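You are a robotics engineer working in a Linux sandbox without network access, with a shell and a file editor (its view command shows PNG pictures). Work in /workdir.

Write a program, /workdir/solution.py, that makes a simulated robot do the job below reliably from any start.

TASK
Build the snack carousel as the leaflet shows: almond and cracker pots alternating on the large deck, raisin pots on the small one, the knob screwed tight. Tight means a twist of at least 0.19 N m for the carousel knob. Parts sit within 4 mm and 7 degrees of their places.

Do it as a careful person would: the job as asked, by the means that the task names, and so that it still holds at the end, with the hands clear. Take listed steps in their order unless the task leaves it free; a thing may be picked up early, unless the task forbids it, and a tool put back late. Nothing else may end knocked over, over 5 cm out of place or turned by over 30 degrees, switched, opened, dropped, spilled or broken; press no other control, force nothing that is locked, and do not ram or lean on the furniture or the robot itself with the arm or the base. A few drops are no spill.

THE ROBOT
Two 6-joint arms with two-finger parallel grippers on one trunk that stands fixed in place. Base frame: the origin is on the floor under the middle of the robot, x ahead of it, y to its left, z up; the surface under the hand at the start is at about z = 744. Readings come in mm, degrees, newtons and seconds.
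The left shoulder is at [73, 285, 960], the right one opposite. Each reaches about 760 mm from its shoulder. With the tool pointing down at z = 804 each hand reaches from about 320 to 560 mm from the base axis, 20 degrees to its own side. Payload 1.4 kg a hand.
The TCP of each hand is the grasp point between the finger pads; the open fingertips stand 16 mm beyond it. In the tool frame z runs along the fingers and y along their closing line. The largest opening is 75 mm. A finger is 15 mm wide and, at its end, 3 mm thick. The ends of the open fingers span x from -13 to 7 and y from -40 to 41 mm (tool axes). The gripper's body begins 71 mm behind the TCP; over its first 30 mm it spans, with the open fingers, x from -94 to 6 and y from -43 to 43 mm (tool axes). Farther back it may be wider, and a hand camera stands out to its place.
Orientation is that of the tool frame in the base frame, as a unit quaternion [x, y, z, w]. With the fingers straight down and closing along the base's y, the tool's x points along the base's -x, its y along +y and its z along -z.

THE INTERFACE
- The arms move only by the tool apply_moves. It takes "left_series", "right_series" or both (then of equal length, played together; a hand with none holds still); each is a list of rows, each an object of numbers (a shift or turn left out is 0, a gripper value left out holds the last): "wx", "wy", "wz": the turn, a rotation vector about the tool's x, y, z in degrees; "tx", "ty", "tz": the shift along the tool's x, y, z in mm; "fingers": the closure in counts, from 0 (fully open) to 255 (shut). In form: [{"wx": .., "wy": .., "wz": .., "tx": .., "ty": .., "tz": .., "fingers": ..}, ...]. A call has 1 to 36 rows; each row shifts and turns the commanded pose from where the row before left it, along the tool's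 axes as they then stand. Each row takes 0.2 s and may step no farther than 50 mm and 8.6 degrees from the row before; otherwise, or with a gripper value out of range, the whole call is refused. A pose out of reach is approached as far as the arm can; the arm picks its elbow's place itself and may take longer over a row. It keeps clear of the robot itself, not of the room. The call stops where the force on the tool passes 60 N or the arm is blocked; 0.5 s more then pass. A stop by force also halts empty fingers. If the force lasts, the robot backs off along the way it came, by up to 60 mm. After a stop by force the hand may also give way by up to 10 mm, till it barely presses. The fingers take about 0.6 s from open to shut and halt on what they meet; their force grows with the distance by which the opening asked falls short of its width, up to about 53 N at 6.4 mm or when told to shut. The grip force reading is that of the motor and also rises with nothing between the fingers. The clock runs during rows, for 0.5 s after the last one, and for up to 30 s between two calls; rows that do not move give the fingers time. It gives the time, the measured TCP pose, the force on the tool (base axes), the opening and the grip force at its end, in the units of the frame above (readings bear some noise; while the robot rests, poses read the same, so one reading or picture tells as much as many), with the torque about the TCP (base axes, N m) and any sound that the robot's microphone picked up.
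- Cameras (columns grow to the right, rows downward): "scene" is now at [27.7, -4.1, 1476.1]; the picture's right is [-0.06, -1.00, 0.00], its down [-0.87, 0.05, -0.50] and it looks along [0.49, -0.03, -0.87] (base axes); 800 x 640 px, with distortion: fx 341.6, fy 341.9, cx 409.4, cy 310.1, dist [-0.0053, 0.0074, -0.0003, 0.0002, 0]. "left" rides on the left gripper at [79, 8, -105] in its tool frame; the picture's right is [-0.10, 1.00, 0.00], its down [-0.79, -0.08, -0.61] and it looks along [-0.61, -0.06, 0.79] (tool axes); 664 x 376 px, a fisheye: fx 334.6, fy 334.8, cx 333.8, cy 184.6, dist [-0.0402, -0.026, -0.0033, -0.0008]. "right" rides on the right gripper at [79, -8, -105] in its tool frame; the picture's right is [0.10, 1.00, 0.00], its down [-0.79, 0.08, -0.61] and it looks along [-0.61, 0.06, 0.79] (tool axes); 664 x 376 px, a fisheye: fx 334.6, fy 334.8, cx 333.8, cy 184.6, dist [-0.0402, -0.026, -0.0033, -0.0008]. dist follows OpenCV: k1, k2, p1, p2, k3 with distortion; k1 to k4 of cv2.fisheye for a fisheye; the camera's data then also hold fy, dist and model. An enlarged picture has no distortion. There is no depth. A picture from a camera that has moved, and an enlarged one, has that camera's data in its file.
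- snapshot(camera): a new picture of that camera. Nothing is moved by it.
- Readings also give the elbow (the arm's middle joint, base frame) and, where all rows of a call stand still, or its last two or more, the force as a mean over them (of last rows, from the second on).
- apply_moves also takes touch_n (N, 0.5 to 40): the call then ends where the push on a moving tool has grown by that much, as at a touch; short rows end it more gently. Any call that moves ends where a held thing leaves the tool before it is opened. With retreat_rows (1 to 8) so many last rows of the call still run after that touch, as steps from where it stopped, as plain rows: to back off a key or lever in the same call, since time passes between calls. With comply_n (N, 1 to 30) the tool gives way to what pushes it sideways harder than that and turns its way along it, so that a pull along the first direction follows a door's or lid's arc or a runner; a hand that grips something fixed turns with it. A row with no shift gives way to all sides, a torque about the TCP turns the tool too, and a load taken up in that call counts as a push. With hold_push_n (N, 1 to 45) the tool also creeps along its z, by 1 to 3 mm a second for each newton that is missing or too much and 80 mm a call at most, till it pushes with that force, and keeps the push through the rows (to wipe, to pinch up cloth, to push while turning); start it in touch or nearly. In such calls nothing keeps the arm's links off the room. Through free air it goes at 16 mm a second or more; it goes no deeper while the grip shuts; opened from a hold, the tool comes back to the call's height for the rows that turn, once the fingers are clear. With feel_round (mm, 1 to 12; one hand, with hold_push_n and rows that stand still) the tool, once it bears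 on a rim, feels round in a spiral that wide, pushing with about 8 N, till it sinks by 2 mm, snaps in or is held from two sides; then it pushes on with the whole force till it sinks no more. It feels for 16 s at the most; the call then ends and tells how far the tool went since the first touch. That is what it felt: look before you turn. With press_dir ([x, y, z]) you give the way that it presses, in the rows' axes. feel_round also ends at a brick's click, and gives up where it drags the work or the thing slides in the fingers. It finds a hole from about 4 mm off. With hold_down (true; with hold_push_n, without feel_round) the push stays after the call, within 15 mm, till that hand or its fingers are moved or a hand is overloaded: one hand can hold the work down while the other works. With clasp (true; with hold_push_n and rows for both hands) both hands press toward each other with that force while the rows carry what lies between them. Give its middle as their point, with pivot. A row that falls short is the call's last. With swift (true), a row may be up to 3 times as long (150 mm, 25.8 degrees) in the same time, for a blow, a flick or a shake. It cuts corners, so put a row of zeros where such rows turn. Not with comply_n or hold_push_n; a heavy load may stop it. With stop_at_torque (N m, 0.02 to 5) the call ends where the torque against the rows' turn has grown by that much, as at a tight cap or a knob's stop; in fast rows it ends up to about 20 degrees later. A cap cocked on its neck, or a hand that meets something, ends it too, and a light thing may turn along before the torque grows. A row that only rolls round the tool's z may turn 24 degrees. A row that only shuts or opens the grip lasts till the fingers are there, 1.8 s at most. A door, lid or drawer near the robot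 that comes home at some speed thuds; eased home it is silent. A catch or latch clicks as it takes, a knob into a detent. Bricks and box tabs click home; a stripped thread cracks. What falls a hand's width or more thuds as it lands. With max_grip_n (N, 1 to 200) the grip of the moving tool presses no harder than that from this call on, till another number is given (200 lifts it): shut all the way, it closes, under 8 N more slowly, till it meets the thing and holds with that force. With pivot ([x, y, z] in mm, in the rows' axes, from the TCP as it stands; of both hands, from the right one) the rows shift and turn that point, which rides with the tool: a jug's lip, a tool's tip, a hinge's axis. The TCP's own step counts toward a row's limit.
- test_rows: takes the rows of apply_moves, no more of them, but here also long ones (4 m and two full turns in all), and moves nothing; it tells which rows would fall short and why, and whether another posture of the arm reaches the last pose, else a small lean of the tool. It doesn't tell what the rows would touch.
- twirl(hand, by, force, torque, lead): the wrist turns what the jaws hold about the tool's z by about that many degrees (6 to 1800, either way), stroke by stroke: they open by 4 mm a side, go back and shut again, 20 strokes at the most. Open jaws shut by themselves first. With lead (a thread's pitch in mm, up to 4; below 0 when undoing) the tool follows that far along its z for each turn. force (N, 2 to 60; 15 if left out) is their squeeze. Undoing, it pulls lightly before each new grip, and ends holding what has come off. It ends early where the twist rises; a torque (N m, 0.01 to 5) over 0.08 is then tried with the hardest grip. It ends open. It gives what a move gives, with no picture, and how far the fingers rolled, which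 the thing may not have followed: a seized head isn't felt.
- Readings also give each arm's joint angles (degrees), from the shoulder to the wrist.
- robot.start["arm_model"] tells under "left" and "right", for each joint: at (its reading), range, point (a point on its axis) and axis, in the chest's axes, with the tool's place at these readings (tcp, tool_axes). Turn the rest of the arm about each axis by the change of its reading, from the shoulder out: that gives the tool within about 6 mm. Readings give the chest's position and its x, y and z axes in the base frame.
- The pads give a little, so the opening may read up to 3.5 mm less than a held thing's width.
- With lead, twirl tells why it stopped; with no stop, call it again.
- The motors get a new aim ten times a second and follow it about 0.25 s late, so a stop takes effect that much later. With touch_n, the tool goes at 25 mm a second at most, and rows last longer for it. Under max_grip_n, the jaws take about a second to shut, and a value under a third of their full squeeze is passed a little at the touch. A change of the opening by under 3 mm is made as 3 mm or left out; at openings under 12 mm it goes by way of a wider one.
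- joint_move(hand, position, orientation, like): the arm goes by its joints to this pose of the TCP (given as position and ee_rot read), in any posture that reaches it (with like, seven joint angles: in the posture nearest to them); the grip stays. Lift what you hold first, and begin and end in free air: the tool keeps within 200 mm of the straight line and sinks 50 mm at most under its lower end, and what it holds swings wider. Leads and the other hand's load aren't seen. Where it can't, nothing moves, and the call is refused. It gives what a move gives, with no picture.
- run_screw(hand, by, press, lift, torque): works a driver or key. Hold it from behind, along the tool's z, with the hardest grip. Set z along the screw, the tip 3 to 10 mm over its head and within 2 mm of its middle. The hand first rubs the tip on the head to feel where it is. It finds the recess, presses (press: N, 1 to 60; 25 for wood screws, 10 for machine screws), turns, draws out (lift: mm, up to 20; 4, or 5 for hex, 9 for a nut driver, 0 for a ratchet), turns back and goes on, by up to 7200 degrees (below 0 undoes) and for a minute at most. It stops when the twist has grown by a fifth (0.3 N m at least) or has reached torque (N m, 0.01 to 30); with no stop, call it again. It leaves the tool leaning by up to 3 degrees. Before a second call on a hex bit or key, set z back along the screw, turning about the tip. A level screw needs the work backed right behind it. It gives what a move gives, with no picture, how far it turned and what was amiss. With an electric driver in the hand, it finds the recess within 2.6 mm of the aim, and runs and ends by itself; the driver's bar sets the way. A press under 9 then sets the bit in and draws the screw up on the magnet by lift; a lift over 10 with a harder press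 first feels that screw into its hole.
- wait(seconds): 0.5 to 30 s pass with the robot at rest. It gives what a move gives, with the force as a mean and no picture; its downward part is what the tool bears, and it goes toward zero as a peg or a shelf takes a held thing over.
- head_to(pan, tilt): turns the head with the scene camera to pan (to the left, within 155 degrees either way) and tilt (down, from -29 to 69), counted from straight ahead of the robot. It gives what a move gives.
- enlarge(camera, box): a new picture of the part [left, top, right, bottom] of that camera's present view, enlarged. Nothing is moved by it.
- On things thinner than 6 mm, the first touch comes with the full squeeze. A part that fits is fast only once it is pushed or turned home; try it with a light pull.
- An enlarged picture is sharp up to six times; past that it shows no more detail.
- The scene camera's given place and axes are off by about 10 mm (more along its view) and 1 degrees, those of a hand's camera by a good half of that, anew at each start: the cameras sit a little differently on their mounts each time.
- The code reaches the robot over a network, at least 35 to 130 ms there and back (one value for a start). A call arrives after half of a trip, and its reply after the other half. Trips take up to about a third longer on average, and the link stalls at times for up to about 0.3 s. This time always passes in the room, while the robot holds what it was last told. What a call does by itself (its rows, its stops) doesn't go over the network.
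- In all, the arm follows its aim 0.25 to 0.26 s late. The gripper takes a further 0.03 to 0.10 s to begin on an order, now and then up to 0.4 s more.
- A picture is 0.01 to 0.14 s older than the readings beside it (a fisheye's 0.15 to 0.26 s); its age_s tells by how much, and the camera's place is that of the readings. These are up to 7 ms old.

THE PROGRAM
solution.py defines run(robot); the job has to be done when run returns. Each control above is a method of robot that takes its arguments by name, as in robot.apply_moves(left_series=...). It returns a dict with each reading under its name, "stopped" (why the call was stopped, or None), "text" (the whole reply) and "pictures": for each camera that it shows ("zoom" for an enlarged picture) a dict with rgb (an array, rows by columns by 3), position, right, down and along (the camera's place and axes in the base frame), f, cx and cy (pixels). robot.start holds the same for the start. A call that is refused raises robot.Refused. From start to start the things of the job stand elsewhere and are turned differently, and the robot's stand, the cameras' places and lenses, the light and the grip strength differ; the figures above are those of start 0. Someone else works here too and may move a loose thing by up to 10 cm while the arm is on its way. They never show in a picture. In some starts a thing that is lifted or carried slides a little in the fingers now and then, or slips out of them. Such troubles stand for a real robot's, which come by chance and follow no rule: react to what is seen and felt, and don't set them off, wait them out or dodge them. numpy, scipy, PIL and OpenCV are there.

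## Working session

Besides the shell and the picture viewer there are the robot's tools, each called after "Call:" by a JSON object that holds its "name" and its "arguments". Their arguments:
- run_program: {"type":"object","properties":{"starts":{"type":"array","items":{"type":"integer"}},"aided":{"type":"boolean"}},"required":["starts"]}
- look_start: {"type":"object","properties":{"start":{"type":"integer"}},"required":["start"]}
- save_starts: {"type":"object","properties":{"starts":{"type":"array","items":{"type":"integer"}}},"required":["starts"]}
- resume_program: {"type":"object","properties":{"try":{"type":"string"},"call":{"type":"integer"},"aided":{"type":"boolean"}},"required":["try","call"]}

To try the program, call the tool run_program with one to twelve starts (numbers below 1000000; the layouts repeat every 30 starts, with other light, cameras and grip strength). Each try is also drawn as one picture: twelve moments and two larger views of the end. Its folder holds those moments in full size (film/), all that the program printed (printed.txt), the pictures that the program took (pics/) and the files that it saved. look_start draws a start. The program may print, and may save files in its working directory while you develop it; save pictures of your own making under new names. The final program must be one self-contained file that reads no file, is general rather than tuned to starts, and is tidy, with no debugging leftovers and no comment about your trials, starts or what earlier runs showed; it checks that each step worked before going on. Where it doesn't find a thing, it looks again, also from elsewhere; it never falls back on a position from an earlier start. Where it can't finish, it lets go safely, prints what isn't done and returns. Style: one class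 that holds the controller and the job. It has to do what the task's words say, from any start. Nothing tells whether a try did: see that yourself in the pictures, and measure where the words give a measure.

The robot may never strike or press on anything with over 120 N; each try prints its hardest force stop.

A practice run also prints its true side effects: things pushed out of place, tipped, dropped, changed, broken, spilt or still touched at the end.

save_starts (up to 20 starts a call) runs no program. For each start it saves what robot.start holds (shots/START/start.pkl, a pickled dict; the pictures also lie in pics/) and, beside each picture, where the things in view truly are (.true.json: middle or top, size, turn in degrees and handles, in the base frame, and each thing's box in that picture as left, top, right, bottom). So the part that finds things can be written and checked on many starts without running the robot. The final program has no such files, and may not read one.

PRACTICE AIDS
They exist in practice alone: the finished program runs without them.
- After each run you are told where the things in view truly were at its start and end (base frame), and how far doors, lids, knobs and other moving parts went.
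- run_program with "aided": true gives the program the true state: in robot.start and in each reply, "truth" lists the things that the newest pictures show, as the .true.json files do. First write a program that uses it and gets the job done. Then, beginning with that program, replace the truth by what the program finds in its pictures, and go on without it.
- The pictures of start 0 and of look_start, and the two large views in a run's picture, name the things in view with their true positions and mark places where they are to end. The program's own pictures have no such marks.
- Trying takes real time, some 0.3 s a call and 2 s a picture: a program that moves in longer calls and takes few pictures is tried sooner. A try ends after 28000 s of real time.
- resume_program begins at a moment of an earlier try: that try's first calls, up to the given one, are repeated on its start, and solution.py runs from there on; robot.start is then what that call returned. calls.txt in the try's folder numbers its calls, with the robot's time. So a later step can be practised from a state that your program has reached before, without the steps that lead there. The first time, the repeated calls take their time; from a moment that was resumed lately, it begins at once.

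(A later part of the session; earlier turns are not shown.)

```bash
cd /workdir && sed -n 1,360p src/w_job.py
```

```text
# --------------------------------------------------------------------- job

PARKED = np.array([-15, -38, 92, 80, 90, 0.0])
# Where to try a hole, outward and to the side, in steps. A part that lands on a rim slides outward by itself.
PECKS = np.array([(-0.4, 0), (-0.4, 0), (-1.5, 0), (-0.6, 1), (-0.6, -1), (1, 0), (-2, 1), (-2, -1)])
GRIP_FORCES = {"large deck": 45, "small deck": 40, "bearing": 30, "knob": 40}
PITCH = 1.5
TIGHT = 0.19  # N m
TWIST_DOUBT = 0.14  # By how many N m the joints' friction may overstate a twist.
HOLD_DOWN = 8, 8, 12, 16, 20  # Newtons on the knob, to keep the foot from turning along: more for each new try.


def wrapped(degrees, period=360):
    return (degrees + period / 2) % period - period / 2


@contextlib.contextmanager
def attempting(step):
    try:
        yield
    except Trouble as trouble:
        print(f"Trouble ({step}): {trouble}")


def bearing_of(vector):
    return np.degrees(np.arctan2(vector[..., 1], vector[..., 0]))


class CarouselBuilder:
    """Holds the robot's controller and builds the carousel with it."""

    def __init__(self, robot):
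        self.robot = robot
        self.left, self.right = self.arms = [Arm(side, robot.start) for side in ("left", "right")]
        self.scene = None
        self.random = np.random.default_rng(0)

    # ---- moving

    def call(self, control, **arguments):
        try:
            reply = getattr(self.robot, control)(**arguments)
        except self.robot.Refused as refusal:
            raise Trouble(refusal) from refusal
        for arm in self.arms:
            if arm.side + "_position" in reply:
                arm.read(reply)
        return reply

    def play(self, arm, commands, opening=None, **options):
        """Runs a row for each commanded pose, or several where it lies too far from the last."""
        poses = [pose for a, b in zip([arm.command, *commands], commands) for pose in line_of_poses(a, b, 49, 8.5)]
        for first in range(0, len(poses), 36):
            some = poses[first:first + 36]
            steps = difference(np.linalg.solve([arm.command, *some[:-1]], some), np.eye(4)).round(4).tolist()
            rows = [dict(zip(("tx", "ty", "tz", "wx", "wy", "wz"), step)) for step in steps]
            if opening is not None:
                rows[0]["fingers"] = round(255 * (1 - min(opening, 75) / 75))
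            reply = self.call("apply_moves", **{arm.side + "_series": rows}, **options)
            arm.command, arm.drift = some[-1], arm.drift + 1
            if stopped := reply["stopped"] or next((reply[key] for key in reply if "out of reach" in key), None):
                if "robot's body" in stopped:
                    arm.barred = np.vstack([arm.barred, arm.joints])
                self.anchor(arm, arm.reading)
                raise Trouble(stopped)

    def anchor(self, arm, command):
        """Names the commanded pose outright: after a stop or very many rows it is only roughly known."""
        arm.command, arm.drift, arm.load = command, np.inf, max(arm.load, 0)
        with contextlib.suppress(Trouble):
            self.call("joint_move", hand=arm.side, position=command[:3, 3].tolist(), like=np.insert(arm.angles, 2, 0).tolist(),
                      orientation=Rotation.from_matrix(command[:3, :3]).as_quat().tolist())
            arm.drift = 0

    def steer(self, arm, tools, touching=False, press=0, **options):
        """Takes the tool through these poses. What it misses by in free air is made up for in the next moves."""
        commands, expected = arm.commands(tools, press)
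        self.play(arm, commands, **options)
        if not touching:
            arm.learn(expected)
        self.robot.misses.append((touching, len(tools), *difference(arm.tool, tools[-1]), *(arm.angles - expected), len(self.robot.log) - 1, arm.load))  #D

    def glide(self, arm, tool, step=10, **options):
        start = arm.tool
        self.steer(arm, paced(np.array([start, *line_of_poses(start, tool, step, 5)]), step, 5), **options)

    def settle(self, arm, tool, tolerance, rounds=4):
        for _ in range(rounds):
            if norm((arm.tool - tool)[:3, 3] * [1, 1, 0.6]) < tolerance:
                break
            self.steer(arm, [tool])

    def set_fingers(self, arm, opening, rows=3, **options):
        self.play(arm, [arm.command] * rows, opening, **options)

    def room(self, arm=None):
        """What this arm has to avoid. While parts are missing, anything may stand anywhere on the table."""
        scene, holder = self.scene, self.holder
        unknown = [(frame(pos=[500, 0, TABLE]), np.array([900, 900, 70]))] if scene.missing() and not holder else []
        if arm is None:
            return Room(scene.parts, scene.furniture, unknown)
        other = self.other(arm)
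        (middles,), radii = arm_balls(other, other.joints[None], hand_balls(other, other.width))
        return Room(scene.parts + ([other.carried] if other.held else []), scene.furniture, unknown, (middles, radii))

    def other(self, arm):
        return self.left if arm is self.right else self.right

    @property
    def holder(self):
        return next((arm for arm in self.arms if arm.held), None)

    def balls(self, arm, opening=None):
        balls = hand_balls(arm, arm.width if opening is None else opening)
        return np.vstack([balls, load_balls(arm.held)]) if arm.held else balls

    def travel(self, arm, joints, opening=None, margin=0):
        path = route(arm, self.room(arm), self.balls(arm, opening) + [0, 0, 0, margin], joints)
        if path is None and not arm.held and norm([arm.joints, joints] - PARKED).min() > 12:
            self.travel(arm, PARKED, opening)
            return self.travel(arm, joints, opening, margin)
        if path is None:
            raise Trouble("there is no clear way for the arm")
        if arm.drift > 40:
            self.anchor(arm, arm.command)
        self.steer(arm, paced(arm.chain(path)[0], 20 if arm.held else 40, 7.3), opening=opening)

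    def staging(self, arm, tool, direction, least, opening=None):
        """The nearest pose along this direction at which the hand is well clear of everything."""
        tools = shifted(tool, np.arange(least, least + 100, 10)[:, None] * direction)
        joints, leeway = arm.solve(tools)
        clearance = self.room().clearance(arm, joints, self.balls(arm, opening))
        return tools[np.argmax(np.minimum(clearance, 14) - 100 * np.cumsum(leeway < -1))]

    def come_to(self, arm, tool, direction, least, opening=None):
        self.travel(arm, arm.solve(self.staging(arm, tool, direction, least, opening)[None])[0][0], opening)

    def park(self, but=None):
        for arm in self.arms:
            if arm is not but and norm(arm.joints - PARKED) > 12:
                self.travel(arm, PARKED)

    def clear_view(self):
        self.glide(self.left, frame(spin([0, 1, 0], 180), [230, 330, 990]), 30)
        for arm in self.right, self.left:
            self.steer(arm, paced(arm.chain(np.linspace(arm.joints, PARKED, 40))[0], 40, 7.3))

    # ---- looking

    def overhead_view(self):
        wide = View(self.robot.start["pictures"]["scene"])
        size = (wide.focal[0] * np.array([0.68, 0.544])).astype(int)
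        corners = [np.clip(wide.middle + wide.focal * [x, y] - size / 2, 0, wide.size - size).astype(int)
                   for x, y in ((-0.62, 0.05), (0, 0.04), (0.62, 0.05))]
        return overhead([self.call("enlarge", camera="scene", box=np.r_[corner, corner + size].tolist())["pictures"]["zoom"]
                         for corner in corners])

    def hand_view(self, arm, zoom_at=None):
        self.call("wait", seconds=0.5)
        if zoom_at is None:
            picture = self.call("snapshot", camera=arm.side)["pictures"][arm.side]
        else:
            wide = View(self.robot.start["pictures"][arm.side])
            corner = np.clip(wide.project(zoom_at, arm.tool @ arm.lens) - 150, [60, 0], wide.size - [360, 300]).astype(int)
            picture = self.call("enlarge", camera=arm.side, box=np.r_[corner, corner + 300].tolist())["pictures"]["zoom"]
        view = View(picture, arm)
        view.pose = arm.camera(view)[0]
        view.block_fingers()
        view.n = len(self.robot.log) - 1  #D
        return view

    def tour(self, arm, points, count, leans=(-25, 40), margin=0):
        """Views of these points from the hand's camera in different postures."""
        self.park(but=arm)
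        pattern, views = View(self.robot.start["pictures"][arm.side], arm), []
        pattern.opening = 75
        pattern.block_fingers()
        for joints in outlooks(arm, self.room(arm), pattern, points, count, leans, self.random):
            with contextlib.suppress(Trouble):
                self.travel(arm, joints, 75, margin)
                views.append(self.hand_view(arm))
        return views

    def side_of_table(self, arm):
        """Points all over the part of the table that this arm works on."""
        ys = slice(-580, 61, 40) if arm is self.right else slice(0, 581, 40)
        return carry(self.scene.furniture.pose, np.mgrid[-180:181:40, ys, 25:26].reshape(3, -1).T)

    def survey(self, pan, tilt):
        """Finds the parts, their size and each arm's errors, from pictures taken in many postures."""
        self.call("head_to", pan=pan, tilt=tilt)
        self.clear_view()
        views = [self.overhead_view()]
        scene = self.scene = Scene(views[0])
        post = np.array([scene.foot.on_axis(height) for height in range(0, 200, 20)])
        for arm, count in (self.left, 4), (self.right, 8):
            own = self.tour(arm, self.side_of_table(arm), count, margin=20) + self.tour(arm, post, 3, (35, 55), 20)
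            arm.mount = fit_mount(own, arm.mount)[0]
            scene.estimate.enter(arm, Arm.SPREAD)
            for view in own:
                view.block_fingers()
            for _ in range(2):
                views += [view for view in sorted(own, key=lambda view: abs(view.angles[5]))
                          if view not in views and scene.observe(view, reaches=(5, 3, 2, 2), search=True)]
            print('calib', len(own), len(views), scene.scale)  #D
        views[0].pose = scene.head.pose
        scene.furniture = Furniture(views[0], scene.foot)
        scene.drop(*(part for part in scene.loose if part.kind in POTS))
        scene.last_seen.clear()
        scene.drop(*scene.search(views))
        scene.restart(self.arms, views)
        print('supports', *['%s %.2f' % (p.kind[:6], support([Edges.of(view, p, 3, scene.parts) for view in views])) for p in scene.loose])  #D
        scene.drop(*scene.lost(views, scene.loose, 0.3))
        self.hunt(views)

    def hunt(self, views):
        """Searches for the missing parts: round where they were last seen, then everywhere, then at doubtful finds."""
        scene = self.scene
        for reach, count in (120, 4), (999, 7), (60, 3):
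            for arm in self.arms:
                kinds = [kind for kind in scene.missing() if (kind in DECKS) == (arm is self.left)]
                places = np.reshape([scene.last_seen[kind] for kind in kinds if kind in scene.last_seen], (-1, 3))
                points = level_grid(TABLE + 25, 30).reshape(-1, 3)
                points = points[cdist(points[:, :2], places[:, :2]).min(1, initial=999) < reach]
                if kinds:
                    points = points if reach < 999 and len(points) else self.side_of_table(arm)
                    views += [view for view in self.tour(arm, points, count + len(places)) if scene.observe(view, search=True)]
            doubtful = scene.search(views) if scene.missing() else []
            if not scene.missing() and (reach < 999 or not doubtful):
                return
            if count > 3:
                scene.drop(*doubtful)

    def head_view(self):
        """Takes a view from overhead and corrects the scene by it."""
        scene, view = self.scene, self.overhead_view()
        view.carrier, view.pose = scene.head, scene.head.pose
        scene.follow_carousel(view)
        for pot in scene.pots:
            scene.estimate.loosen(pot, [1, 1, 0, 0, 0, 0])
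        scene.observe(view)
        return view

    def look_again(self):
        """Checks where everything is, and searches for what is not there."""
        scene, view = self.scene, self.head_view()
        scene.drop(*scene.lost([view], scene.loose))
        if scene.stack[-1].kind in DECKS:
            scene.drop(*scene.lost([view], scene.riders(scene.stack[-1])[1:], 0.5))
        self.hunt([view])

    def look(self, arm, *parts):
        """Takes a view from an empty hand, and forgets the loose parts that it shows to be gone; these it checks closely."""
        scene, view = self.scene, self.hand_view(arm)
        others = scene.loose if scene.observe(view, search=True) else []
        for part in scene.lost([view], others) + scene.lost([view], parts, 0.42, 0.3): print('   lost', part.kind, part.middle)  #D
        scene.drop(*scene.lost([view], others), *scene.lost([view], parts, 0.42, 0.3))
        return view

    def confirm(self, arm, part, seat):
        """Checks, if need be from several sides, that a part that was let go sits at its seat."""
        scene, views = self.scene, [self.look(arm)]
        for bar in 0.65, 0.45 if part.kind == "bearing" else 0.6:
            if part.kind in POTS and scene.find_turn(views, scene.stack[-1]):
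                scene.observe(views[0], search=True)
            off = norm(part.pose[:3, 3] - seat().pose[:3, 3])
            print('   sits %.2f off %.1f tilt %.1f' % (scene.fit(views, [part]), off, part.tilt))  #D
            if scene.fit(views, [part]) > bar and off < 4 and part.tilt < 6:
                return
            if len(views) == 1:
                scene.estimate.loosen(part, [1, 1, 1, 2, 2, 4])
                points = np.vstack(list(part.rims()))
                views += [view for view in self.tour(arm, points, 3, (0, 45)) if scene.observe(view, search=True)]
        scene.drop(part)
        raise Trouble(f"the {part.kind} does not sit at its place")

    def watch(self, arm):
        """Views of what this arm holds, from the other hand's camera."""
        watcher, part, views = self.other(arm), arm.carried, []
        room = self.room(watcher)
        middles, radii = room.balls
        for joints in vantages(watcher, room, part, arm.tool[:3, 1]):
            with contextlib.suppress(Trouble):
                self.travel(watcher, joints, 75, 10)
            if norm(watcher.joints - joints) < 15:
                views.append(view := self.hand_view(watcher, part.middle - 25 * UP))
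                nearer = norm(middles - view.eye) < norm(part.middle - view.eye)
                view.block_balls(middles[nearer], radii[nearer] + 2)
        self.park(but=arm)
        return views

    def check_hold(self, arm, base):
        """Measures, with both hands' cameras, where the held part is against the others; it is to go onto this base."""
        scene, estimate = self.scene, self.scene.estimate
        own = self.hand_view(arm, arm.carried.middle if arm.held.kind in (*WASHERS, "knob") else None)
        views = [*self.watch(arm), own]
        for _ in range(2):
            for view in views:
                scene.observe(view, [arm.carried], search=True)
            for view in views:
                view.pose, view.slopes = view.carrier.camera(view)
            if not (base in scene.decks and scene.find_turn(views, base, [arm.carried])):
                break
        if base in scene.stack and scene.fit(views, scene.carousel, [arm.carried]) < 0.35:
            raise Trouble("the carousel is not where it was")
        part = find_slide(arm.carried, arm.tool, views, scene.parts)
        modes = np.diag([1.5, 0.4, 1.5, 0.8, 3, 0.8]) @ np.kron(np.eye(2), arm.tool[:3, :3].T)
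        estimate.enter_held(part, own, np.vstack([modes, np.r_[0, 0, 0, 4 * part.axis]]))
        seen = [estimate.observe(view, [part], scene.parts, (5, 3, 2, 2), search=True) for view in views]
        self.robot.held(self, views, part, arm, seen)  #D
        estimate.forget(part)
        if any(seen):
            arm.held = part.at(inverse(arm.tool) @ part.pose)

    # ---- handling

    def take(self, arm, part, grip):
        scene, opening = self.scene, opening_for(part, 6)
        self.park(but=arm)
        self.come_to(arm, part.pose @ grip, way_out(part.pose @ grip), 40, opening)
        scene.estimate.loosen(part, [2, 2, 0, 0, 0, 0])
        missing = scene.missing()
        self.look(arm, part)
        if scene.missing() != missing:
            raise Trouble("something is not where it was")
        tool = part.pose @ grip
        self.glide(arm, shifted(tool, 22 * way_out(tool)))
        self.glide(arm, tool, 6)
        self.settle(arm, tool, 1.2, 2)
        self.set_fingers(arm, 0, 7, max_grip_n=GRIP_FORCES.get(part.kind, 22))
        print('  closed %.1f/%.1f' % (arm.width, part.girth), difference(arm.tool, tool)[:3])  #D
        scene.drop(part)
        if not arm.spans(part):
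            raise Trouble(f"the fingers missed the {part.kind}")
        held, arm.source, arm.heft = part.at(inverse(arm.tool) @ part.pose), part, 1.0
        pinch = held.on_axis(grip[2, 3])
        arm.held = held.at(shifted(turn_about(pinch, aligning(held.axis, held.axis * [1, 0, 1])) @ held.pose, pinch * [0, -1, 0]))
        self.glide(arm, self.staging(arm, arm.tool, UP, 22))

    def hover(self, arm, base, goal, entry):
        """Brings the held part over its goal and measures both anew. Gives the tool's pose for the goal, and
        how far short of that it has to let go."""
        goal_on_base = inverse(base.pose) @ goal.pose
        for _ in range(3):
            held = arm.held
            cost, turn, short = placing(arm, self.room(), goal.at(base.pose @ goal_on_base), entry)
            if np.isinf(cost):
                raise Trouble(f"the {goal.kind} cannot be set there as it is held")
            relative = goal_on_base @ frame(spin(UP, turn))
            tool = base.pose @ relative @ inverse(held.pose)
            self.come_to(arm, tool, UP, entry + 20)
            self.glide(arm, shifted(tool, (entry + 18) * UP))
            self.check_hold(arm, base)
            expected, tool = tool, base.pose @ relative @ inverse(arm.held.pose)
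            if angle_between(held.axis, arm.held.axis) < 8 and norm((tool - expected)[:3, 3]) < 15:
                break
        return tool, short

    def let_go(self, arm, direction):
        arm.held = None
```

```bash
cd /workdir && sed -n 360,710p src/w_job.py
```

```text
        arm.held = None
        self.steer(arm, [arm.tool] * 4, touching=True)
        self.set_fingers(arm, arm.width + 11)
        self.glide(arm, self.staging(arm, arm.tool, direction, 30))

    def set_down(self, arm, stop):
        tool, _ = self.hover(arm, stop, stop, 0)
        self.glide(arm, shifted(tool, -UP), 4, touching=True)
        self.scene.loose.append(stop)
        self.scene.enter(stop, 3)
        self.let_go(arm, way_out(tool))
        self.look(arm, stop)
        if stop not in self.scene.loose:
            raise Trouble(f"the {stop.kind} did not stay where it was set down")

    def put_away(self, arm):
        """Sets the held part down wherever that is easiest, or else where it came from."""
        stops, room = [*self.scene.stops(arm.held.kind), arm.source], self.room()
        costs = [placing(arm, room, stop, 0)[0] + stop.tilt / 20 + 20 * (stop is arm.source) for stop in stops]
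        if not np.isfinite(costs).any():
            raise Trouble(f"there is no place to set the {arm.held.kind} down")
        self.set_down(arm, stops[np.argmin(costs)])

    def move_aside(self, parts):
        """Sets one of these parts down at a free spot: the first one that can be taken."""
        for part in parts:
            stops = self.scene.stops(part.kind)
            if way := stops and Planner(self.arms, Room(self.scene.parts, self.scene.furniture), stops).best([part]):
                self.take(*way[:3])
                return self.set_down(way[0], way[3])
        raise Trouble("what is in the way cannot be moved")

    def fetch(self, seat, entry):
        """Gets a part into a hand so that it can go to this seat. Gives the arm."""
        scene = self.scene

        def plan(parts, without=()):
            room = Room([part for part in scene.parts if part not in without], scene.furniture)
            return Planner(self.arms, room, scene.stops(seat.kind), seat, entry).best(parts)

        if self.holder and self.holder.held.kind == seat.kind:
            return self.holder
        if self.holder:
            self.put_away(self.holder)
        while seat.kind == "large deck" and scene.in_the_sweep():
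            self.move_aside(scene.in_the_sweep())
        for _ in range(7):
            parts = [part for part in scene.loose if part.kind == seat.kind]
            parts = [part for part in parts if part in scene.in_the_sweep()] or parts
            if not parts:
                raise Trouble(f"no {seat.kind} is in sight")
            if way := plan(parts):
                arm, part, grip, target = way
                self.take(arm, part, grip)
                if target is seat:
                    return arm
                self.set_down(arm, target)
                continue
            others = [other for other in scene.loose if other not in parts and other.kind not in DECKS]
            others = sorted(others, key=lambda other: min(other.distance(part.middle) for part in parts))[:4]
            if not plan(parts, others):
                break
            self.move_aside(sorted(others, key=lambda other: not plan(parts, [other])))
        raise Trouble(f"no grip on the {seat.kind} suits its seat")

    def peck(self, arm, rim, offset, touching=False):
        """Lowers the held part toward a rim and past it. Gives where it has got to, counted from the rim."""
        above = shifted(rim, offset + 4 * UP)
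        self.glide(arm, above, 4, touching=touching)
        if not touching:
            self.settle(arm, above, 1.0)
        self.glide(arm, shifted(rim, offset - 9 * UP), 3, touching=True)
        print('   peck', offset[:2], (arm.tool - rim)[:3] @ arm.held.pose[:, 3])  #D
        return (arm.tool - rim)[:3] @ arm.held.pose[:, 3]

    def insert(self, arm, rim, enough, pecks, touching=False):
        """Lowers the held part at least so far past a rim, and tries beside it when it lands on the rim.
        Gives the tool's pose at the rim's height where it went in, or None."""
        outward = unit((rim[:3, 3] - arm.kinematics.base) * [1, 1, 0])
        for offset in pecks @ [outward, np.cross(UP, outward)]:
            miss = self.peck(arm, rim, offset, touching)
            if miss[2] < -enough:
                return shifted(rim, miss * [1, 1, 0])
        return None

    def feel_in(self, arm):
        self.steer(arm, [arm.tool], touching=True)
        try:
            self.play(arm, [arm.command] * 3, hold_push_n=5, feel_round=2.5, press_dir=(-arm.tool[2, :3]).tolist())
        finally:
            self.anchor(arm, arm.reading)

    def slide_down(self, arm, shoulder, height):
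        """Takes the held part from the stud over the post's shoulder, and on until the tool is at this height."""
        if self.insert(arm, shoulder, 3.5, PECKS, touching=True) is None:
            with contextlib.suppress(Trouble):
                self.feel_in(arm)
            print('   felt', (arm.tool - shoulder)[:3, 3])  #D
            if arm.tool[2, 3] > shoulder[2, 3] - 4:
                raise Trouble(f"the {arm.held.kind} did not go over the post")
        end, way = frame(shoulder[:3, :3], [*arm.tool[:2, 3], height]), arm.tool[2, 3] - height
        for rest in np.linspace(way, 0, 2 + int(abs(way) / 25))[1:]:
            self.glide(arm, shifted(end, rest * UP), 7, touching=True)
            print('   slide', (arm.tool - shifted(end, rest * UP))[:3, 3], arm.force)  #D
            if arm.tool[2, 3] > height + rest + 15:
                break

    # ---- the steps

    def thread(self, kind):
        """Puts a part on the post."""
        scene, foot = self.scene, self.scene.foot
        seat = scene.next_seat(kind)
        entry, stud = foot.top[2] - seat.pose[2, 3], foot.height - foot.drums[1, 3]
        arm = self.fetch(seat, entry)
        tool, short = self.hover(arm, foot, scene.next_seat(kind), entry)
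        rim = self.insert(arm, shifted(tool, entry * UP), 3.5, 2 * PECKS)
        scene.estimate.loosen_together(scene.carousel, 0.5, 0)
        if rim is None:
            raise Trouble(f"the {kind} did not go over the stud")
        self.slide_down(arm, shifted(rim, -stud * UP), tool[2, 3] + short)
        part = scene.next_seat(kind)
        part.pose[:3, :3] = spin(UP, bearing_of(arm.carried.pose[:3, 0]))
        on_foot = inverse(foot.pose) @ part.pose
        scene.stack.append(part)
        scene.estimate.enter(part, [0.3, 0.3, 0.4, 0.2, 0.2, 6 * (kind in DECKS)])
        scene.estimate.loosen_together(scene.carousel, 0.7, 0)
        self.let_go(arm, UP)
        self.confirm(arm, part, lambda: part.at(foot.pose @ on_foot))

    def ring_angles(self, deck):
        """For each of a deck's rings, how far round it is from the handiest place."""
        handy = bearing_of(self.right.kinematics.base - deck.middle)
        return wrapped(bearing_of(deck.drums[2:, :3] @ deck.pose[:3, :3].T) - handy)

    def turn_deck(self, arm, deck, degrees):
        """Turns a deck by the held pot that stands in one of its rings, as far as the arm can."""
        scene, start = self.scene, arm.tool
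        riders, pot, shares = scene.riders(deck), arm.carried.middle, np.linspace(-0.3, 1, 9)
        paths, costs = [np.tile(start, (len(shares), 1, 1))], np.zeros(len(shares))
        for angle in np.linspace(0, degrees, 2 + int(abs(degrees) / 5))[1:]:
            motion = turn_about(deck.middle, spin(UP, angle))
            tools = motion @ turn_about(pot, spin(UP, (shares - 1) * angle)) @ start
            room = Room([part.at(motion @ part.pose) if part in riders else part for part in scene.parts], scene.furniture)
            strains = np.maximum(costs, strain(arm, room, hand_balls(arm, arm.width + 10), tools, shifted(tools, 30 * UP)))
            if strains.min() > 6:
                break
            paths, costs = [*paths, tools], strains
        if len(paths) > 1:
            self.steer(arm, paced(np.array(paths)[:, costs.argmin()], 6, 6), touching=True, press=1)
            turned = bearing_of(arm.carried.middle - deck.middle) - bearing_of(pot - deck.middle)
            scene.turn(deck, turned)
            print('   turn %.0f of %.0f share %.1f' % (wrapped(turned), degrees, shares[costs.argmin()]), (arm.tool - paths[-1][costs.argmin()])[:3, 3])  #D

    def place_pot(self):
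        """Puts a pot into the handiest free ring of the top deck, and turns the deck on for the next one."""
        scene, deck = self.scene, self.scene.stack[-1]
        ring = min(scene.free_rings(deck), key=lambda ring: abs(self.ring_angles(deck)[ring]))
        entry = deck.drums[2, 3] - deck.drums[2, 2]
        arm = self.fetch(scene.ring_seat(deck, ring), entry)
        scene.estimate.loosen_together(scene.riders(deck), 0, 2)
        tool, _ = self.hover(arm, deck, scene.ring_seat(deck, ring), entry)
        if self.insert(arm, shifted(tool, entry * UP), 0.6 * entry, 2 * PECKS[:5]) is None:
            raise Trouble("the pot did not go into its ring")
        angles, others = self.ring_angles(deck), [other for other in scene.free_rings(deck) if other != ring]
        if others:
            self.turn_deck(arm, deck, -min(angles[others], key=abs) * 0.8)
        elif deck.kind == "small deck":
            self.turn_deck(arm, deck, wrapped(self.ring_angles(scene.stack[2])[1] - angles[0], 120))
        pot = scene.ring_seat(deck, ring)
        scene.pots.append(pot)
        scene.estimate.enter(pot, [1, 1, 1, 2, 2, 0])
        scene.estimate.loosen_together(scene.carousel, 0.5, 0)
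        scene.estimate.loosen_together(scene.riders(deck), 0, 4)
        self.let_go(arm, UP)
        self.confirm(arm, pot, lambda: scene.ring_seat(deck, ring))
        if not others:
            self.park()
            self.look_again()

    def turned(self, tool, degrees):
        """The tool's pose turned clockwise about the post."""
        return turn_about(self.scene.foot.top, spin(-UP, degrees)) @ tool

    def twist(self, arm, tool, degrees, pace, **options):
        self.steer(arm, paced(self.turned(tool, np.linspace(0, degrees, 2 + int(abs(degrees) / 2))), 10, pace), **options)

    def start_knob(self):
        """Sets the knob on the stud and gives it a first turn."""
        scene, foot = self.scene, self.scene.foot
        arm = self.fetch(scene.next_seat("knob"), LEAD_IN)
        rim = shifted(self.hover(arm, foot, scene.next_seat("knob"), LEAD_IN)[0], LEAD_IN * UP)
        beside_the_hole = self.peck(arm, rim, 5.5 * rim[:3, 1])
        if self.insert(arm, rim, 0.6 * LEAD_IN - beside_the_hole[2], 1.5 * PECKS) is None:
            raise Trouble("the knob did not go onto the stud")
        knob, start = arm.carried, arm.tool
        grip, degrees = longest_stroke(arm, self.room(), knob, inverse(arm.held.pose)[None])
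        back = wrapped(turn_of((knob.pose @ grip @ inverse(start))[:3, :3])[2])
        print('   first', back, degrees)  #D
        if degrees > 0:
            self.twist(arm, shifted(start, -3 * UP), -back, 6, touching=True)
            self.twist(arm, shifted(knob.pose @ grip, -6 * UP), degrees, 6, touching=True)
        print('   sank', arm.carried.top - knob.top, arm.torque, arm.force)  #D
        knob.pose = frame(pos=[*foot.top[:2], arm.carried.pose[2, 3]])
        scene.stack.append(knob)
        scene.estimate.enter(knob, [0.5, 0.5, 1.5, 2, 2, 0])
        scene.estimate.loosen_together(scene.carousel, 3, 0)
        self.let_go(arm, UP)

    def find_knob(self, arm):
        """Measures anew where the knob is on the post; turning it may shift the whole carousel."""
        scene, knob, view = self.scene, self.scene.stack[-1], self.hand_view(arm)
        for shift in 0.7, 8:
            scene.estimate.loosen(knob, [0, 0, shift / 2, 0.2, 0.2, 0])
            scene.estimate.loosen_together(scene.carousel, shift, 0)
            before = knob.top  #D
            if scene.estimate.observe(view, scene.stack[-3:], scene.parts, search=True):
                print('   knob', view.n, '%.2f' % support([Edges.of(view, knob, 3, scene.parts)]), knob.top - before, 'gap %.1f' % scene.knob_gap)  #D
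                return
        scene.drop(knob)
        raise Trouble("the knob is not on the post")

    def wrench(self, arm, tool, press):
        """Turns the gripped knob on little by little. Gives how far, and the twist that it has held against."""
        self.steer(arm, [tool] * (1 + press // 3), touching=True, press=press)
        twists = [0, 0]
        for degrees in range(2, 17, 2):
            self.steer(arm, [self.turned(tool, degrees)], touching=True, press=press)
            twists.append(arm.torque[2])
            twist = np.convolve(twists, [0.5, 0.5]).max() - TWIST_DOUBT
            if twist > 1.6 * TIGHT:
                break
        print('      wrench', press, np.array(twists[2:]) * 100, difference(arm.tool, self.turned(tool, degrees)))  #D
        return degrees, twist

    def stroke(self, arm, tool, degrees, presses):
        """Grips the knob, turns it until it resists, and lets go. Gives how far it turned, and whether it is tight."""
        knob, twist = self.scene.stack[-1], 0
        self.set_fingers(arm, 0, 5, max_grip_n=200)
        if not arm.spans(knob):
            raise Trouble("the fingers missed the knob")
        self.steer(arm, [tool] * 3, touching=True, press=HOLD_DOWN[0])
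        try:
            self.twist(arm, tool, degrees, 4 if self.scene.knob_gap < 5 else 7, touching=True, press=HOLD_DOWN[0], stop_at_torque=0.2)
        except Trouble:
            degrees = -turn_of((arm.tool @ inverse(tool))[:3, :3])[2]
            more, twist = self.wrench(arm, self.turned(tool, degrees), next(presses))
            degrees += more
        print('   stroke gap %.1f turned %.0f' % (self.scene.knob_gap, degrees), difference(arm.tool, self.turned(tool, degrees)), (arm.torque * 100), arm.force, arm.width)  #D
        self.steer(arm, [self.turned(tool, degrees)] * int(1 - arm.load / 0.3), touching=True)
        self.set_fingers(arm, opening_for(knob, 9))
        knob.pose = shifted(knob.pose, -degrees / 360 * PITCH * UP)
        return degrees, twist > TIGHT

    def tighten_knob(self):
        scene, knob = self.scene, self.scene.stack[-1]
        room = Room([part for part in scene.parts if part is not knob], scene.furniture)
        grips = np.array([grip_on(knob, lean, *HOLDS["knob"][0][:2]) for lean in range(-70, 31, 5)])
        knob.pose = frame(pos=knob.pose[:3, 3])
        arm, (grip, degrees) = max(((arm, longest_stroke(arm, room, knob, grips)) for arm in self.arms), key=lambda way: way[1][1])
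        if degrees <= 0:
            raise Trouble("no hand can turn the knob where it is")
        print('   strokes', arm.side, degrees, angle_between(grip[:3, 2], -UP))  #D

        def tool(turned):
            return frame(spin(UP, -turned), knob.pose[:3, 3]) @ grip

        self.park(but=arm)
        self.come_to(arm, tool(degrees), way_out(tool(degrees)), 25, opening_for(knob, 9))
        self.find_knob(arm)
        self.glide(arm, tool(degrees), 6)
        turned, tight, presses = degrees, False, itertools.cycle(HOLD_DOWN)
        for count in range(int(3600 / degrees)):
            if count % 3 == 0:
                self.find_knob(arm)
            self.twist(arm, tool(turned), -turned, 7.3)
            if count % 3 != 2:
                self.find_knob(arm)
            self.settle(arm, tool(0), 1.0, 1)
            turned, tight = self.stroke(arm, tool(0), degrees, presses)
            if tight:
                break
        self.find_knob(arm)
        self.glide(arm, self.staging(arm, arm.tool, way_out(arm.tool), 25))
        if not tight or scene.knob_gap > 6:
            raise Trouble("the knob jams above its seat" if tight else "the knob does not get tight")

    # ---- the whole job

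    def next_step(self):
        """Adds the next part to the carousel. Tells whether the carousel is finished with that."""
        kind = self.scene.next_kind
        if kind == "pot":
            self.place_pot()
        elif kind == "knob":
            self.start_knob()
        elif kind:
            self.thread(kind)
        else:
            self.tighten_knob()
        return not kind

    def withdraw(self, keep_hold=False):
        """After a mishap: sets down what is held, unless it is to be kept, and gets the empty hands clear."""
        for arm in self.arms:
            if arm.held and not arm.spans(arm.held):
                self.scene.last_seen[arm.held.kind] = arm.tool[:3, 3]
                arm.held, arm.load = None, 0
            if norm(arm.joints - PARKED) > 12:
                if not arm.held:
                    self.set_fingers(arm, arm.width + 11)
                with attempting("lifting the hand"):
                    self.glide(arm, self.staging(arm, arm.tool, UP, 20))
        self.park(but=self.holder)
        if self.holder and not keep_hold:
            self.put_away(self.holder)
            self.park()

    def report(self, finished):
        """Prints what is not done."""
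        scene = self.scene
        undone = [f"put on the {kind}" for kind in ORDER[len(scene.carousel) - 1 if scene else 0:]]
        if finished:
            self.park()
            undone = [f"check the {part.kind}, which is not seen at its place" for part in scene.lost([self.head_view()], scene.pots, 0.5)]
        else:
            undone.append("screw the knob tight")
        print("Not done: " + ", ".join(undone) if undone else "The carousel is built and its knob is tight.")

    def build(self):
        for pan, tilt in (0, 57), (4, 52), (-4, 61):
            with attempting("finding the parts"):
                self.survey(pan, tilt)
                break
        finished, failures = False, 0
        while self.scene and not finished and failures < 8:
            print('STEP', self.scene.next_kind, failures, 'call', len(self.robot.log) - 1, 't', self.robot.t); self.robot.keep(self)  #D
            failures += 1
            with attempting(self.scene.next_kind or "tightening"):
                if failures > 1 or self.scene.missing():
                    self.withdraw(keep_hold=failures % 2 == 0)
                    if not self.holder:
                        self.look_again()
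                finished, failures = self.next_step(), 0
        for _ in range(0 if finished or not self.scene else 3):
            with attempting("letting go"):
                self.withdraw()
        with attempting("the last look"):
            self.report(finished)
```

```bash
cd /workdir && cat show.py && sed -n 750,780p runs/028_start134/calls.txt | cut -c1-150
```

```text
"""show.py RUN n1 n2 ... : pictures of those calls with the believed outlines -> m.png"""
import sys; from data import *; load()
run=sys.argv[1]; run=run if run.startswith('runs') else glob.glob('runs/%s*'%run)[0]
L=pickle.load(open(run+'/log.pkl','rb')); S=pickle.load(open(run+'/state.pkl','rb')); F=pics(run)
ns=[i for i,(n,k,r) in enumerate(L) if i and r['pictures']]; F=dict(zip(ns[::-1],F[::-1]))
ims=[]
for n in map(int,sys.argv[2:]):
    v=View(pic(F[n])); im=v.rgb.copy()
    if n in S['views']:
        v.pose=S['views'][n][0]; v.blocked=np.unpackbits(S["views"][n][2])[:v.blocked.size].reshape(v.blocked.shape); im=draw(v,[Part(*p) for p in S['views'][n][1]]); im[v.blocked>0,0]+=25
    k=664/max(im.shape[:2]); im=cv2.resize(im,None,fx=k,fy=k,interpolation=cv2.INTER_AREA)
    cv2.putText(im,str(n),(5,20),0,.7,(255,255,0),2); ims.append(im)
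tile(ims,min(len(ims),2 if len(ims)<7 else 3))
750 1460.8 s apply_moves
751 1462.3 s apply_moves
752 1466.4 s apply_moves
753 1471.4 s apply_moves
754 1472.4 s wait
755 1472.5 s snapshot
756 1474.7 s apply_moves
757 1475.7 s wait
758 1475.8 s snapshot
759 1481.0 s apply_moves
760 1482.1 s wait
761 1482.1 s snapshot
762 1483.0 s apply_moves
763 1484.9 s apply_moves
764 1486.2 s apply_moves
765 1487.6 s apply_moves
766 1491.0 s apply_moves
767 1491.1 s enlarge
768 1491.1 s enlarge
769 1491.2 s enlarge
770 1501.2 s apply_moves
771 1502.3 s wait
772 1502.3 s snapshot
773 1504.5 s apply_moves
774 1505.6 s wait
775 1505.6 s snapshot
776 1507.1 s apply_moves
777 1508.5 s apply_moves
778 1512.9 s apply_moves
779 1512.9 s enlarge
780 1513.0 s enlarge
```

```bash
cd /workdir && cat src/d_estimate.py src/c_view.py
```

```text
# ---------------------------------------------------------------- estimate


class Head:
    """The scene camera's true pose."""

    SPREAD = np.array([15, 15, 25, 1.2, 1.2, 1.2])

    def __init__(self, pose):
        self.pose = pose

    def adjust(self, change):
        self.pose = nudge(self.pose[:3, 3], change) @ self.pose

    def camera(self, view):
        return self.pose, np.eye(6)


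class Estimate:
    """One Kalman filter over the parts' size (percent), the cameras, the arms' errors and the parts' poses."""

    # No picture tells a part's shift, turn and size better than this, for the shapes are not exact.
    SHAPE_NOISE = np.diag(np.array([0.12, 0.12, 0.12, 0.15, 0.15, 0.15, 0.25]) ** 2)

    def __init__(self, scale):
        self.scale = scale
        self.owners, self.covariance = [], np.zeros((0, 0))
        self.enter(self, [4])

    def slots(self, thing):
        return [i for i, owner in enumerate(self.owners) if owner is thing]

    def forget(self, thing):
        keep = [i for i, owner in enumerate(self.owners) if owner is not thing]
        self.owners, self.covariance = [self.owners[i] for i in keep], self.covariance[np.ix_(keep, keep)]

    def enter(self, thing, spread):
        self.forget(thing)
        self.owners += [thing] * len(spread)
        self.covariance = np.pad(self.covariance, (0, len(spread)))
        self.loosen(thing, spread)

    def loosen(self, thing, spread):
        """Allows that a thing has changed by about so much."""
        self.covariance[self.slots(thing), self.slots(thing)] += np.square(spread)

    def loosen_together(self, parts, shift, turn):
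        """Allows that these parts have slid as one, and turned about the first one's axis, by about so much."""
        slots = sum((self.slots(part) for part in parts), [])
        turning = np.concatenate([np.r_[np.radians(np.cross(UP, part.middle - parts[0].middle)), UP] for part in parts])
        modes = np.vstack([shift * np.tile(np.eye(2, 6), len(parts)), turn * turning])
        self.covariance[np.ix_(slots, slots)] += modes.T @ modes

    def enter_held(self, part, view, modes):
        """Takes in a part that rides with the view's camera, but for these shifts and turns."""
        self.enter(part, np.zeros(6))
        slots, spread = self.slots(part), np.eye(len(self.owners))
        spread[slots] -= self.link(view, part)[:6]
        self.covariance = spread @ self.covariance @ spread.T
        self.covariance[np.ix_(slots, slots)] += modes.T @ modes

    def adjust(self, change):
        growth = np.exp(change[0] / 100)
        self.scale *= growth
        for part in {owner for owner in self.owners if isinstance(owner, Part)}:
            part.pose, part.scale = shifted(part.pose, (part.pose[2, 3] - TABLE) * (growth - 1) * UP), self.scale

    def apply(self, change, view):
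        for thing in dict.fromkeys(self.owners):
            thing.adjust(change[self.slots(thing)])
        view.pose, view.slopes = view.carrier.camera(view)

    def link(self, view, part):
        """How the part seems to shift, turn and grow in the view as the filter's values change."""
        link = np.zeros((7, len(self.owners)))
        link[:6, self.slots(part)] = np.eye(6)
        link[[2, 6], self.slots(self)] = (part.middle[2] - TABLE) / 100, 1
        link[:6, self.slots(view.carrier)] = -view.slopes
        link[:3, self.slots(view.carrier)] -= np.radians(np.cross(view.slopes[3:].T, part.middle - view.eye)).T
        return link

    def best_guess(self, view, parts, hiding):
        """Of many changes that the filter finds likely, the one that puts the outlines on edges best."""
        found = [(part, Edges.of(view, part, 0, hiding, 7)) for part in parts]
        flows = []
        for part, edges in found:
            link, lever = self.link(view, part), edges.points - part.middle
            moves = link[:3].T + np.radians(np.cross(link[3:6].T, lever[:, None])) + link[6:].T * lever[:, None] / 100
            flows.append(moves @ edges.flow)
        sure = np.flatnonzero(np.concatenate([edges.trust for _, edges in found]) > 0.45)
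        sure = sure[::len(sure) // 300 + 1]
        if len(sure) < 20:
            return np.zeros(len(self.owners))
        pixels = np.vstack([edges.pixels for _, edges in found])[sure]
        wanted = doubled(np.vstack([edges.normals for _, edges in found])[sure])
        variances, axes = np.linalg.eigh(self.covariance)
        root = axes * np.sqrt(np.maximum(variances, 0))
        mixes, sizes, modes = np.linalg.svd(root.T @ np.hstack(np.concatenate(flows)[sure]), full_matrices=False)
        modes, swings = (sizes[:8, None] * modes[:8]).reshape(8, -1, 2), sizes[:8] / np.sqrt(len(sure)) + 1e-6
        random = np.random.default_rng(0)
        guesses = 1.3 * random.normal(size=(int(np.clip(60 * np.prod(np.hypot(1, swings / 2.5)), 200, 30000)), 8))
        for blur in (4, 2.5, 1.5):
            grain = cv2.GaussianBlur(view.grain * (view.blocked == 0)[..., None], (0, 0), blur)
            scores = np.concatenate([np.einsum("gpk,pk->g", sample(grain, pixels + np.tensordot(some, modes, 1)), wanted)
                                     for some in np.array_split(guesses, 10)])
            best = guesses[np.argsort(0.001 * np.sum(guesses ** 2, 1) - scores / len(sure))[:40]]
            guesses = (best + np.minimum(0.5 * blur / swings, 0.6) * random.normal(size=(60, *best.shape))).reshape(-1, 8)
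        return root @ mixes[:, :8] @ best[0]

    def observe(self, view, parts, hiding, reaches=(4, 2, 2), search=False, least=0.45):
        """Corrects the filter by what the view shows of these parts, unless they fit badly. Tells whether it did."""
        change = np.zeros(len(self.owners))
        self.apply(change, view)
        parts = [part for part in parts if Edges.of(view, part, 0, hiding).trust.sum() > 8]
        if not parts:
            return False
        if search:
            change = self.best_guess(view, parts, hiding)
            self.apply(change, view)
        for reach in reaches:
            found = [Edges.of(view, part, reach, hiding) for part in parts]
            sightings = [(edges, edges.slopes(part.middle), self.link(view, part))
                         for part, edges in zip(parts, found) if support([edges]) > 0.6 * least]
            step = 0 * change
            for _ in range(3):
                information, pull = 0 * self.covariance, 0 * change
                for edges, slopes, link in sightings:
                    weight, draw = edges.equations(slopes, link @ step)
                    eased = link.T @ np.linalg.inv(np.eye(7) + weight @ self.SHAPE_NOISE)
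                    information += eased @ weight @ link
                    pull += eased @ draw
                covariance = np.linalg.solve(np.eye(len(change)) + self.covariance @ information, self.covariance)
                step = covariance @ (information @ change + pull) - change
            self.apply(step, view)
            change += step
        if support(found) < least:
            self.apply(-change, view)
            return False
        self.covariance = (covariance + covariance.T) / 2
        return True


# ---------------------------------------------------------------- pictures


def sample(image, pixels):
    grid = np.asarray(pixels, np.float32).reshape(-1, pixels.shape[-2], 2)
    values = cv2.remap(image, grid, None, cv2.INTER_LINEAR, borderMode=cv2.BORDER_REPLICATE)
    return values.reshape(pixels.shape[:-1] + image.shape[2:])


class View:
    """A picture with its camera."""

    def __init__(self, picture, carrier=None):
        self.rgb, self.carrier = picture["rgb"], carrier
        if isinstance(carrier, Arm):
            self.angles, self.slack, self.opening = carrier.angles, carrier.slack, carrier.width
        axes = np.stack([picture["right"], picture["down"], picture["along"]], 1)
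        self.pose = frame(Rotation.from_matrix(axes).as_matrix(), picture["position"])
        self.focal = np.array([picture["f"], picture.get("fy", picture["f"])], float)
        self.middle = np.array([picture["cx"], picture["cy"]], float)
        self.fisheye = picture.get("model") == "fisheye"
        self.dist = np.array(picture.get("dist", np.zeros(5)), float)
        self.size = np.array(self.rgb.shape[1::-1])
        self.blocked = np.zeros(self.rgb.shape[:2], np.uint8)

    @property
    def eye(self):
        return self.pose[:3, 3]

    @cached_property
    def tones(self):
        """Brightness and two colour differences, the latter stressed so that shadows count less."""
        smooth = cv2.GaussianBlur(self.rgb.astype(np.float32), (0, 0), 0.8)
        return smooth @ np.array([[1 / 3, 1, 0.4], [1 / 3, -1, 0.4], [1 / 3, 0, -0.8]], np.float32)

    @cached_property
    def grain(self):
        """Edge strength (0 to 1) times the cosine and sine of twice the edge normal's direction."""
        grain = np.zeros((*self.blocked.shape, 2), np.float32)
        for tone in self.tones.transpose(2, 0, 1):
            dx, dy = (cv2.Sobel(tone, cv2.CV_32F, i, 1 - i, scale=1 / 8) for i in (1, 0))
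            grain[..., 0] += dx * dx - dy * dy
            grain[..., 1] += 2 * dx * dy
        grain = cv2.GaussianBlur(grain, (0, 0), 1.2)
        grain /= (np.hypot(grain[..., 0], grain[..., 1]) + (0.03 * (self.tones[..., 0] + 25)) ** 2)[..., None]
        return grain

    def project(self, points, pose=None):
        pose = self.pose if pose is None else pose
        local = (np.asarray(points, float) - pose[:3, 3]) @ pose[:3, :3]
        k = self.dist
        if self.fisheye:
            radius = np.maximum(np.hypot(local[..., 0], local[..., 1]), 1e-9)
            t = np.minimum(np.arctan2(radius, local[..., 2]), 1.3)
            flat = local[..., :2] * (t * np.polyval([*k[::-1], 1], t * t) / radius)[..., None]
        else:
            flat = local[..., :2] / np.maximum(local[..., 2:], 1.0)
            if k.any():
                r2 = np.sum(flat ** 2, -1, keepdims=True)
                flat = flat * (1 + k[0] * r2 + k[1] * r2 ** 2 + 2 * (flat @ k[[3, 2]])[..., None]) + r2 * k[[3, 2]]
        return flat * self.focal + self.middle

    def rays(self, pixels):
        flat = (np.asarray(pixels, float) - self.middle) / self.focal
        if self.fisheye:
            bent = t = np.maximum(norm(flat), 1e-9)
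            for _ in range(8):
                t = bent / np.polyval([*self.dist[::-1], 1], np.minimum(t * t, 1.7))
            flat = flat * (np.tan(np.minimum(t, 1.4)) / bent)[..., None]
        return unit(np.concatenate([flat, np.ones_like(flat[..., :1])], -1)) @ self.pose[:3, :3].T

    def at_height(self, pixels, z):
        rays = self.rays(pixels)
        return self.eye + rays * (z - self.eye[2]) / rays[..., 2:]

    def pixels_per_mm(self, point):
        return self.focal[0] / norm(point - self.eye)

    def shows(self, points, border=3, pose=None):
        """Which points lie in the picture and clear of the robot."""
        pixels = self.project(points, pose)
        inside = np.all((pixels >= border) & (pixels < self.size - 1 - border), -1)
        if self.fisheye:
            inside &= norm(pixels - self.middle) < 0.9 * self.focal[0]
        index = np.clip(np.round(pixels), 0, self.size - 1).astype(int)
        return inside & (self.blocked[index[..., 1], index[..., 0]] == 0)

    def block_fingers(self):
        self.blocked[:] = 0
        finger = np.vstack([FINGER_OUTLINE, (8, 25, -58), (-10, 25, -80), (-70, 0, -56)]) + [0, self.opening / 2, 0]
        body = np.array([(8, 62, -56), (8, -62, -56), (8, -62, -90), (8, 62, -90)], float)
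        for corners in (finger, finger * [1, -1, 1], body):
            border = np.linspace(corners, np.roll(corners, -1, 0), 6, axis=1).reshape(-1, 3)
            border = [np.round(self.project(border, self.carrier.lens)).astype(np.int32)]
            cv2.fillPoly(self.blocked, border, 1)
            cv2.polylines(self.blocked, border, True, 1, int(5 + self.focal[0] / 200))

    def block_balls(self, middles, radii):
        for pixel, size in zip(self.project(middles), radii * self.pixels_per_mm(middles)):
            if norm(pixel - self.middle) < 2 * self.size[0]:
                cv2.circle(self.blocked, pixel.round().astype(int).tolist(), int(size), 1, -1)


class Edges:
    """Points of an outline in one view, each paired with the nearest edge in the picture."""

    def __init__(self, view, points, tangents, trust, reach):
        self.view, self.points, self.trust = view, points, trust
        self.pixels = view.project(points)
        self.flow = (view.project(points[:, None] + 0.1 * np.eye(3)) - self.pixels[:, None]) / 0.1
        along = unit(np.einsum("pi,pij->pj", tangents, self.flow))
        self.normals = along[:, ::-1] * [1, -1]
        self.tolerance = 0.6 * reach
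        self.offsets, contrast = self.search(along, reach) if reach and len(points) else np.zeros((2, len(points)))
        self.weights = trust * np.clip(contrast / 0.05 - 0.2, 0, 1)

    @classmethod
    def of(cls, view, part, reach, others=(), spacing=4):
        local, tangents, tags = part.outline(view.eye, max(1.2, spacing / view.pixels_per_mm(part.middle)))
        points, trust = carry(part.pose, local), edge_trust(part.kind, tags)
        seen = view.shows(points) & (trust > 0)
        for other in in_front_of(part, others, view.eye) if seen.any() else ():
            back = inverse(other.pose)
            seen &= ~other.hides(carry(back, points), carry(back, view.eye), 0.8)
        edges = cls(view, points[seen], tangents[seen] @ part.pose[:3, :3].T, trust[seen], reach)
        edges.drums, edges.share_in_view = tags[seen, 0], trust[seen].sum() / max(trust.sum(), 1e-9)
        return edges

    def search(self, along, reach):
        steps = np.arange(-np.ceil(reach) - 2, np.ceil(reach) + 2.1, 0.5)
        line = self.pixels[:, None] + steps[:, None] * self.normals[:, None]
        profile = sum(sample(self.view.tones, line + k * along[:, None]) for k in (-1.5, 0, 1.5)) / 3
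        slope = norm(profile[:, 3:] - profile[:, :-3]) / 1.5
        steps = (steps[3:] + steps[:-3]) / 2
        contrast = slope / (profile[:, :, 0].mean(1, keepdims=True) + 25)
        peak = (slope[:, 1:-1] >= slope[:, :-2]) & (slope[:, 1:-1] > slope[:, 2:])
        merit = (contrast / (contrast + 0.08) * np.exp(-0.5 * (steps / reach) ** 2))[:, 1:-1] * peak
        row, best = np.arange(len(line)), merit.argmax(1) + 1
        before, here, after = (slope[row, best + k] for k in (-1, 0, 1))
        fine = np.clip(0.5 * (after - before) / np.maximum(2 * here - before - after, 1e-6), -1, 1)
        return steps[best] + 0.5 * fine, contrast[row, best] * peak.any(1)

    def slopes(self, about):
        """How far each point moves toward its edge as the outline shifts, turns and grows (percent) about a point."""
        push, lever = np.einsum("pij,pj->pi", self.flow, self.normals), self.points - about
        return np.column_stack([push, np.radians(np.cross(lever, push)), np.sum(lever * push, 1) / 100])

    def equations(self, slopes, step):
        """Normal equations for the step onto the edges, with outliers held down."""
        misses = (self.offsets - slopes @ step) / self.tolerance
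        weighted = slopes.T * self.weights / (1 + misses ** 2) ** 2 / max(self.tolerance, 1) ** 2
        return weighted @ slopes, weighted @ self.offsets

    @property
    def met(self):
        return np.sum(self.weights * np.exp(-0.5 * (self.offsets / self.tolerance) ** 2))


def support(found):
    """The share of these outlines that lies on an edge."""
    return sum(edges.met for edges in found) / (sum(edges.trust.sum() for edges in found) + 4)


def edge_trust(kind, tags):
    """Glass, bright metal and the creases of plain parts show poor edges."""
    drum, edge, crease = tags.T
    trust = np.where(crease & (edge < BORE_TOP), 0.4, 1.0)
    if kind in POTS:
        trust[drum == 1] *= 0.2
    elif kind == "bearing":
        trust = np.where((drum == 0) & np.isin(edge, (TOP, BORE_TOP)), 1.0, 0.5 * (drum < 2))
    elif kind == "knob":
        trust[crease == 1] = 0.15
    elif kind in DECKS:
        trust[(drum > 1) & (crease == 1)] = 0
        trust[drum < 2] *= 0.5
    return trust


def in_front_of(part, others, eye):
    others = [other for other in others if other is not part]
    if not others:
        return []
    sights = np.array([thing.middle - eye for thing in (part, *others)])
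    spreads = np.degrees([np.hypot(thing.radius, thing.height / 2) for thing in (part, *others)] / norm(sights))
    return [others[i] for i in np.flatnonzero(angle_between(sights[1:], sights[0]) < spreads[1:] + spreads[0])]


def step_onto(found, about, moved, spread):
    """A shift and turn toward the edges; what has been moved so far is drawn to zero as the spread says."""
    step, prior = np.zeros(6), np.diag(np.maximum(spread, 1e-4) ** -2.0)
    slopes = [edges.slopes(about)[:, :6] for edges in found]
    for _ in range(3):
        terms = [edges.equations(slope, step) for edges, slope in zip(found, slopes)]
        step = np.linalg.solve(prior + sum(term[0] for term in terms), sum(term[1] for term in terms) - prior @ moved)
    return step


def fit_part(part, views, spread, reaches, others=()):
    """A copy of the part moved onto its edges; spread tells how freely it may shift (mm) and turn (degrees)."""
    others = [other for other in others if other is not part]
    part, moved = part.at(part.pose), np.zeros(6)
    for reach in reaches:
        step = step_onto([Edges.of(view, part, reach, others) for view in views], part.middle, moved, spread)
        part.adjust(step)
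        moved += step
    return part


def find_slide(part, tool, views, others):
    """A copy of a held part, slid and tipped between the pads to where the views show its edges.
    One view alone cannot tell which way a round part is tipped."""
    views = [view for view in views if Edges.of(view, part, 0, others, 7).share_in_view > 0.25]
    grid = np.mgrid[-15:16, -15:16].T
    shifts, tried = grid @ tool[:3, [0, 2]].T, []
    grains = [cv2.GaussianBlur(view.grain * (view.blocked == 0)[..., None], (0, 0), 0.6 * view.pixels_per_mm(part.middle))
              for view in views]
    for tip in np.linspace(-30, 30, 61 if part.kind in DECKS else 25) if len(views) > 1 else [0]:
        tipped = part.at(turn_about(carry(tool, 8 * UP), spin(tool[:3, 1], tip)) @ part.pose)
        merit = -0.015 * max(len(views), 1) * np.hypot(norm(grid) / 10, tip / 20)
        for view, grain in zip(views, grains):
            edges = Edges.of(view, tipped, 0, others, 7)
            if len(edges.points):
                pixels = edges.pixels + np.tensordot(shifts, edges.flow, (2, 1))
                agreement = np.einsum("ijpk,pk,p->ij", sample(grain, pixels), doubled(edges.normals), edges.trust)
                merit += (0.2 * agreement + 0.8 * ndimage.maximum_filter(agreement, 3)) / (edges.trust.sum() + 8)
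        tried.append((merit.max(), shifted(tipped.pose, shifts.reshape(-1, 3)[merit.argmax()])))
    return part.at(max(tried, key=lambda entry: entry[0])[1])


def fit_mount(views, mount):
    """The camera's true pose in the tool frame, from the fingers, which alone stay sharp in the mean of many views."""
    mean = copy.copy(views[0])
    mean.tones = np.mean([view.tones for view in views], 0)
    points, tangents = finger_edges(np.mean([view.opening for view in views]))
    mean.pose = mount
    normals = Edges(mean, points, tangents, np.ones(len(points)), 1).normals
    shifts = np.mgrid[-18:19:2, -18:19:2, -18:19:2].reshape(3, -1).T
    pixels = mean.project(points - shifts[:, None])
    shade = np.log(cv2.GaussianBlur(mean.tones[..., 0], (0, 0), 1.5) + 10)
    mean.pose = shifted(mount, shifts[np.sum(sample(shade, pixels + 3 * normals) - sample(shade, pixels - 3 * normals), 1).argmax()])
    for reach in (6, 4, 3, 2, 2):
        edges = Edges(mean, points, tangents, np.ones(len(points)), reach)
        mean.pose = nudge(mean.eye, -step_onto([edges], mean.eye, difference(mount, mean.pose), [12] * 3 + [1.2] * 3)) @ mean.pose
    return mean.pose, support([edges])


def doubled(normals):
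    return np.stack([normals[..., 0] ** 2 - normals[..., 1] ** 2, 2 * normals[..., 0] * normals[..., 1]], -1)
```

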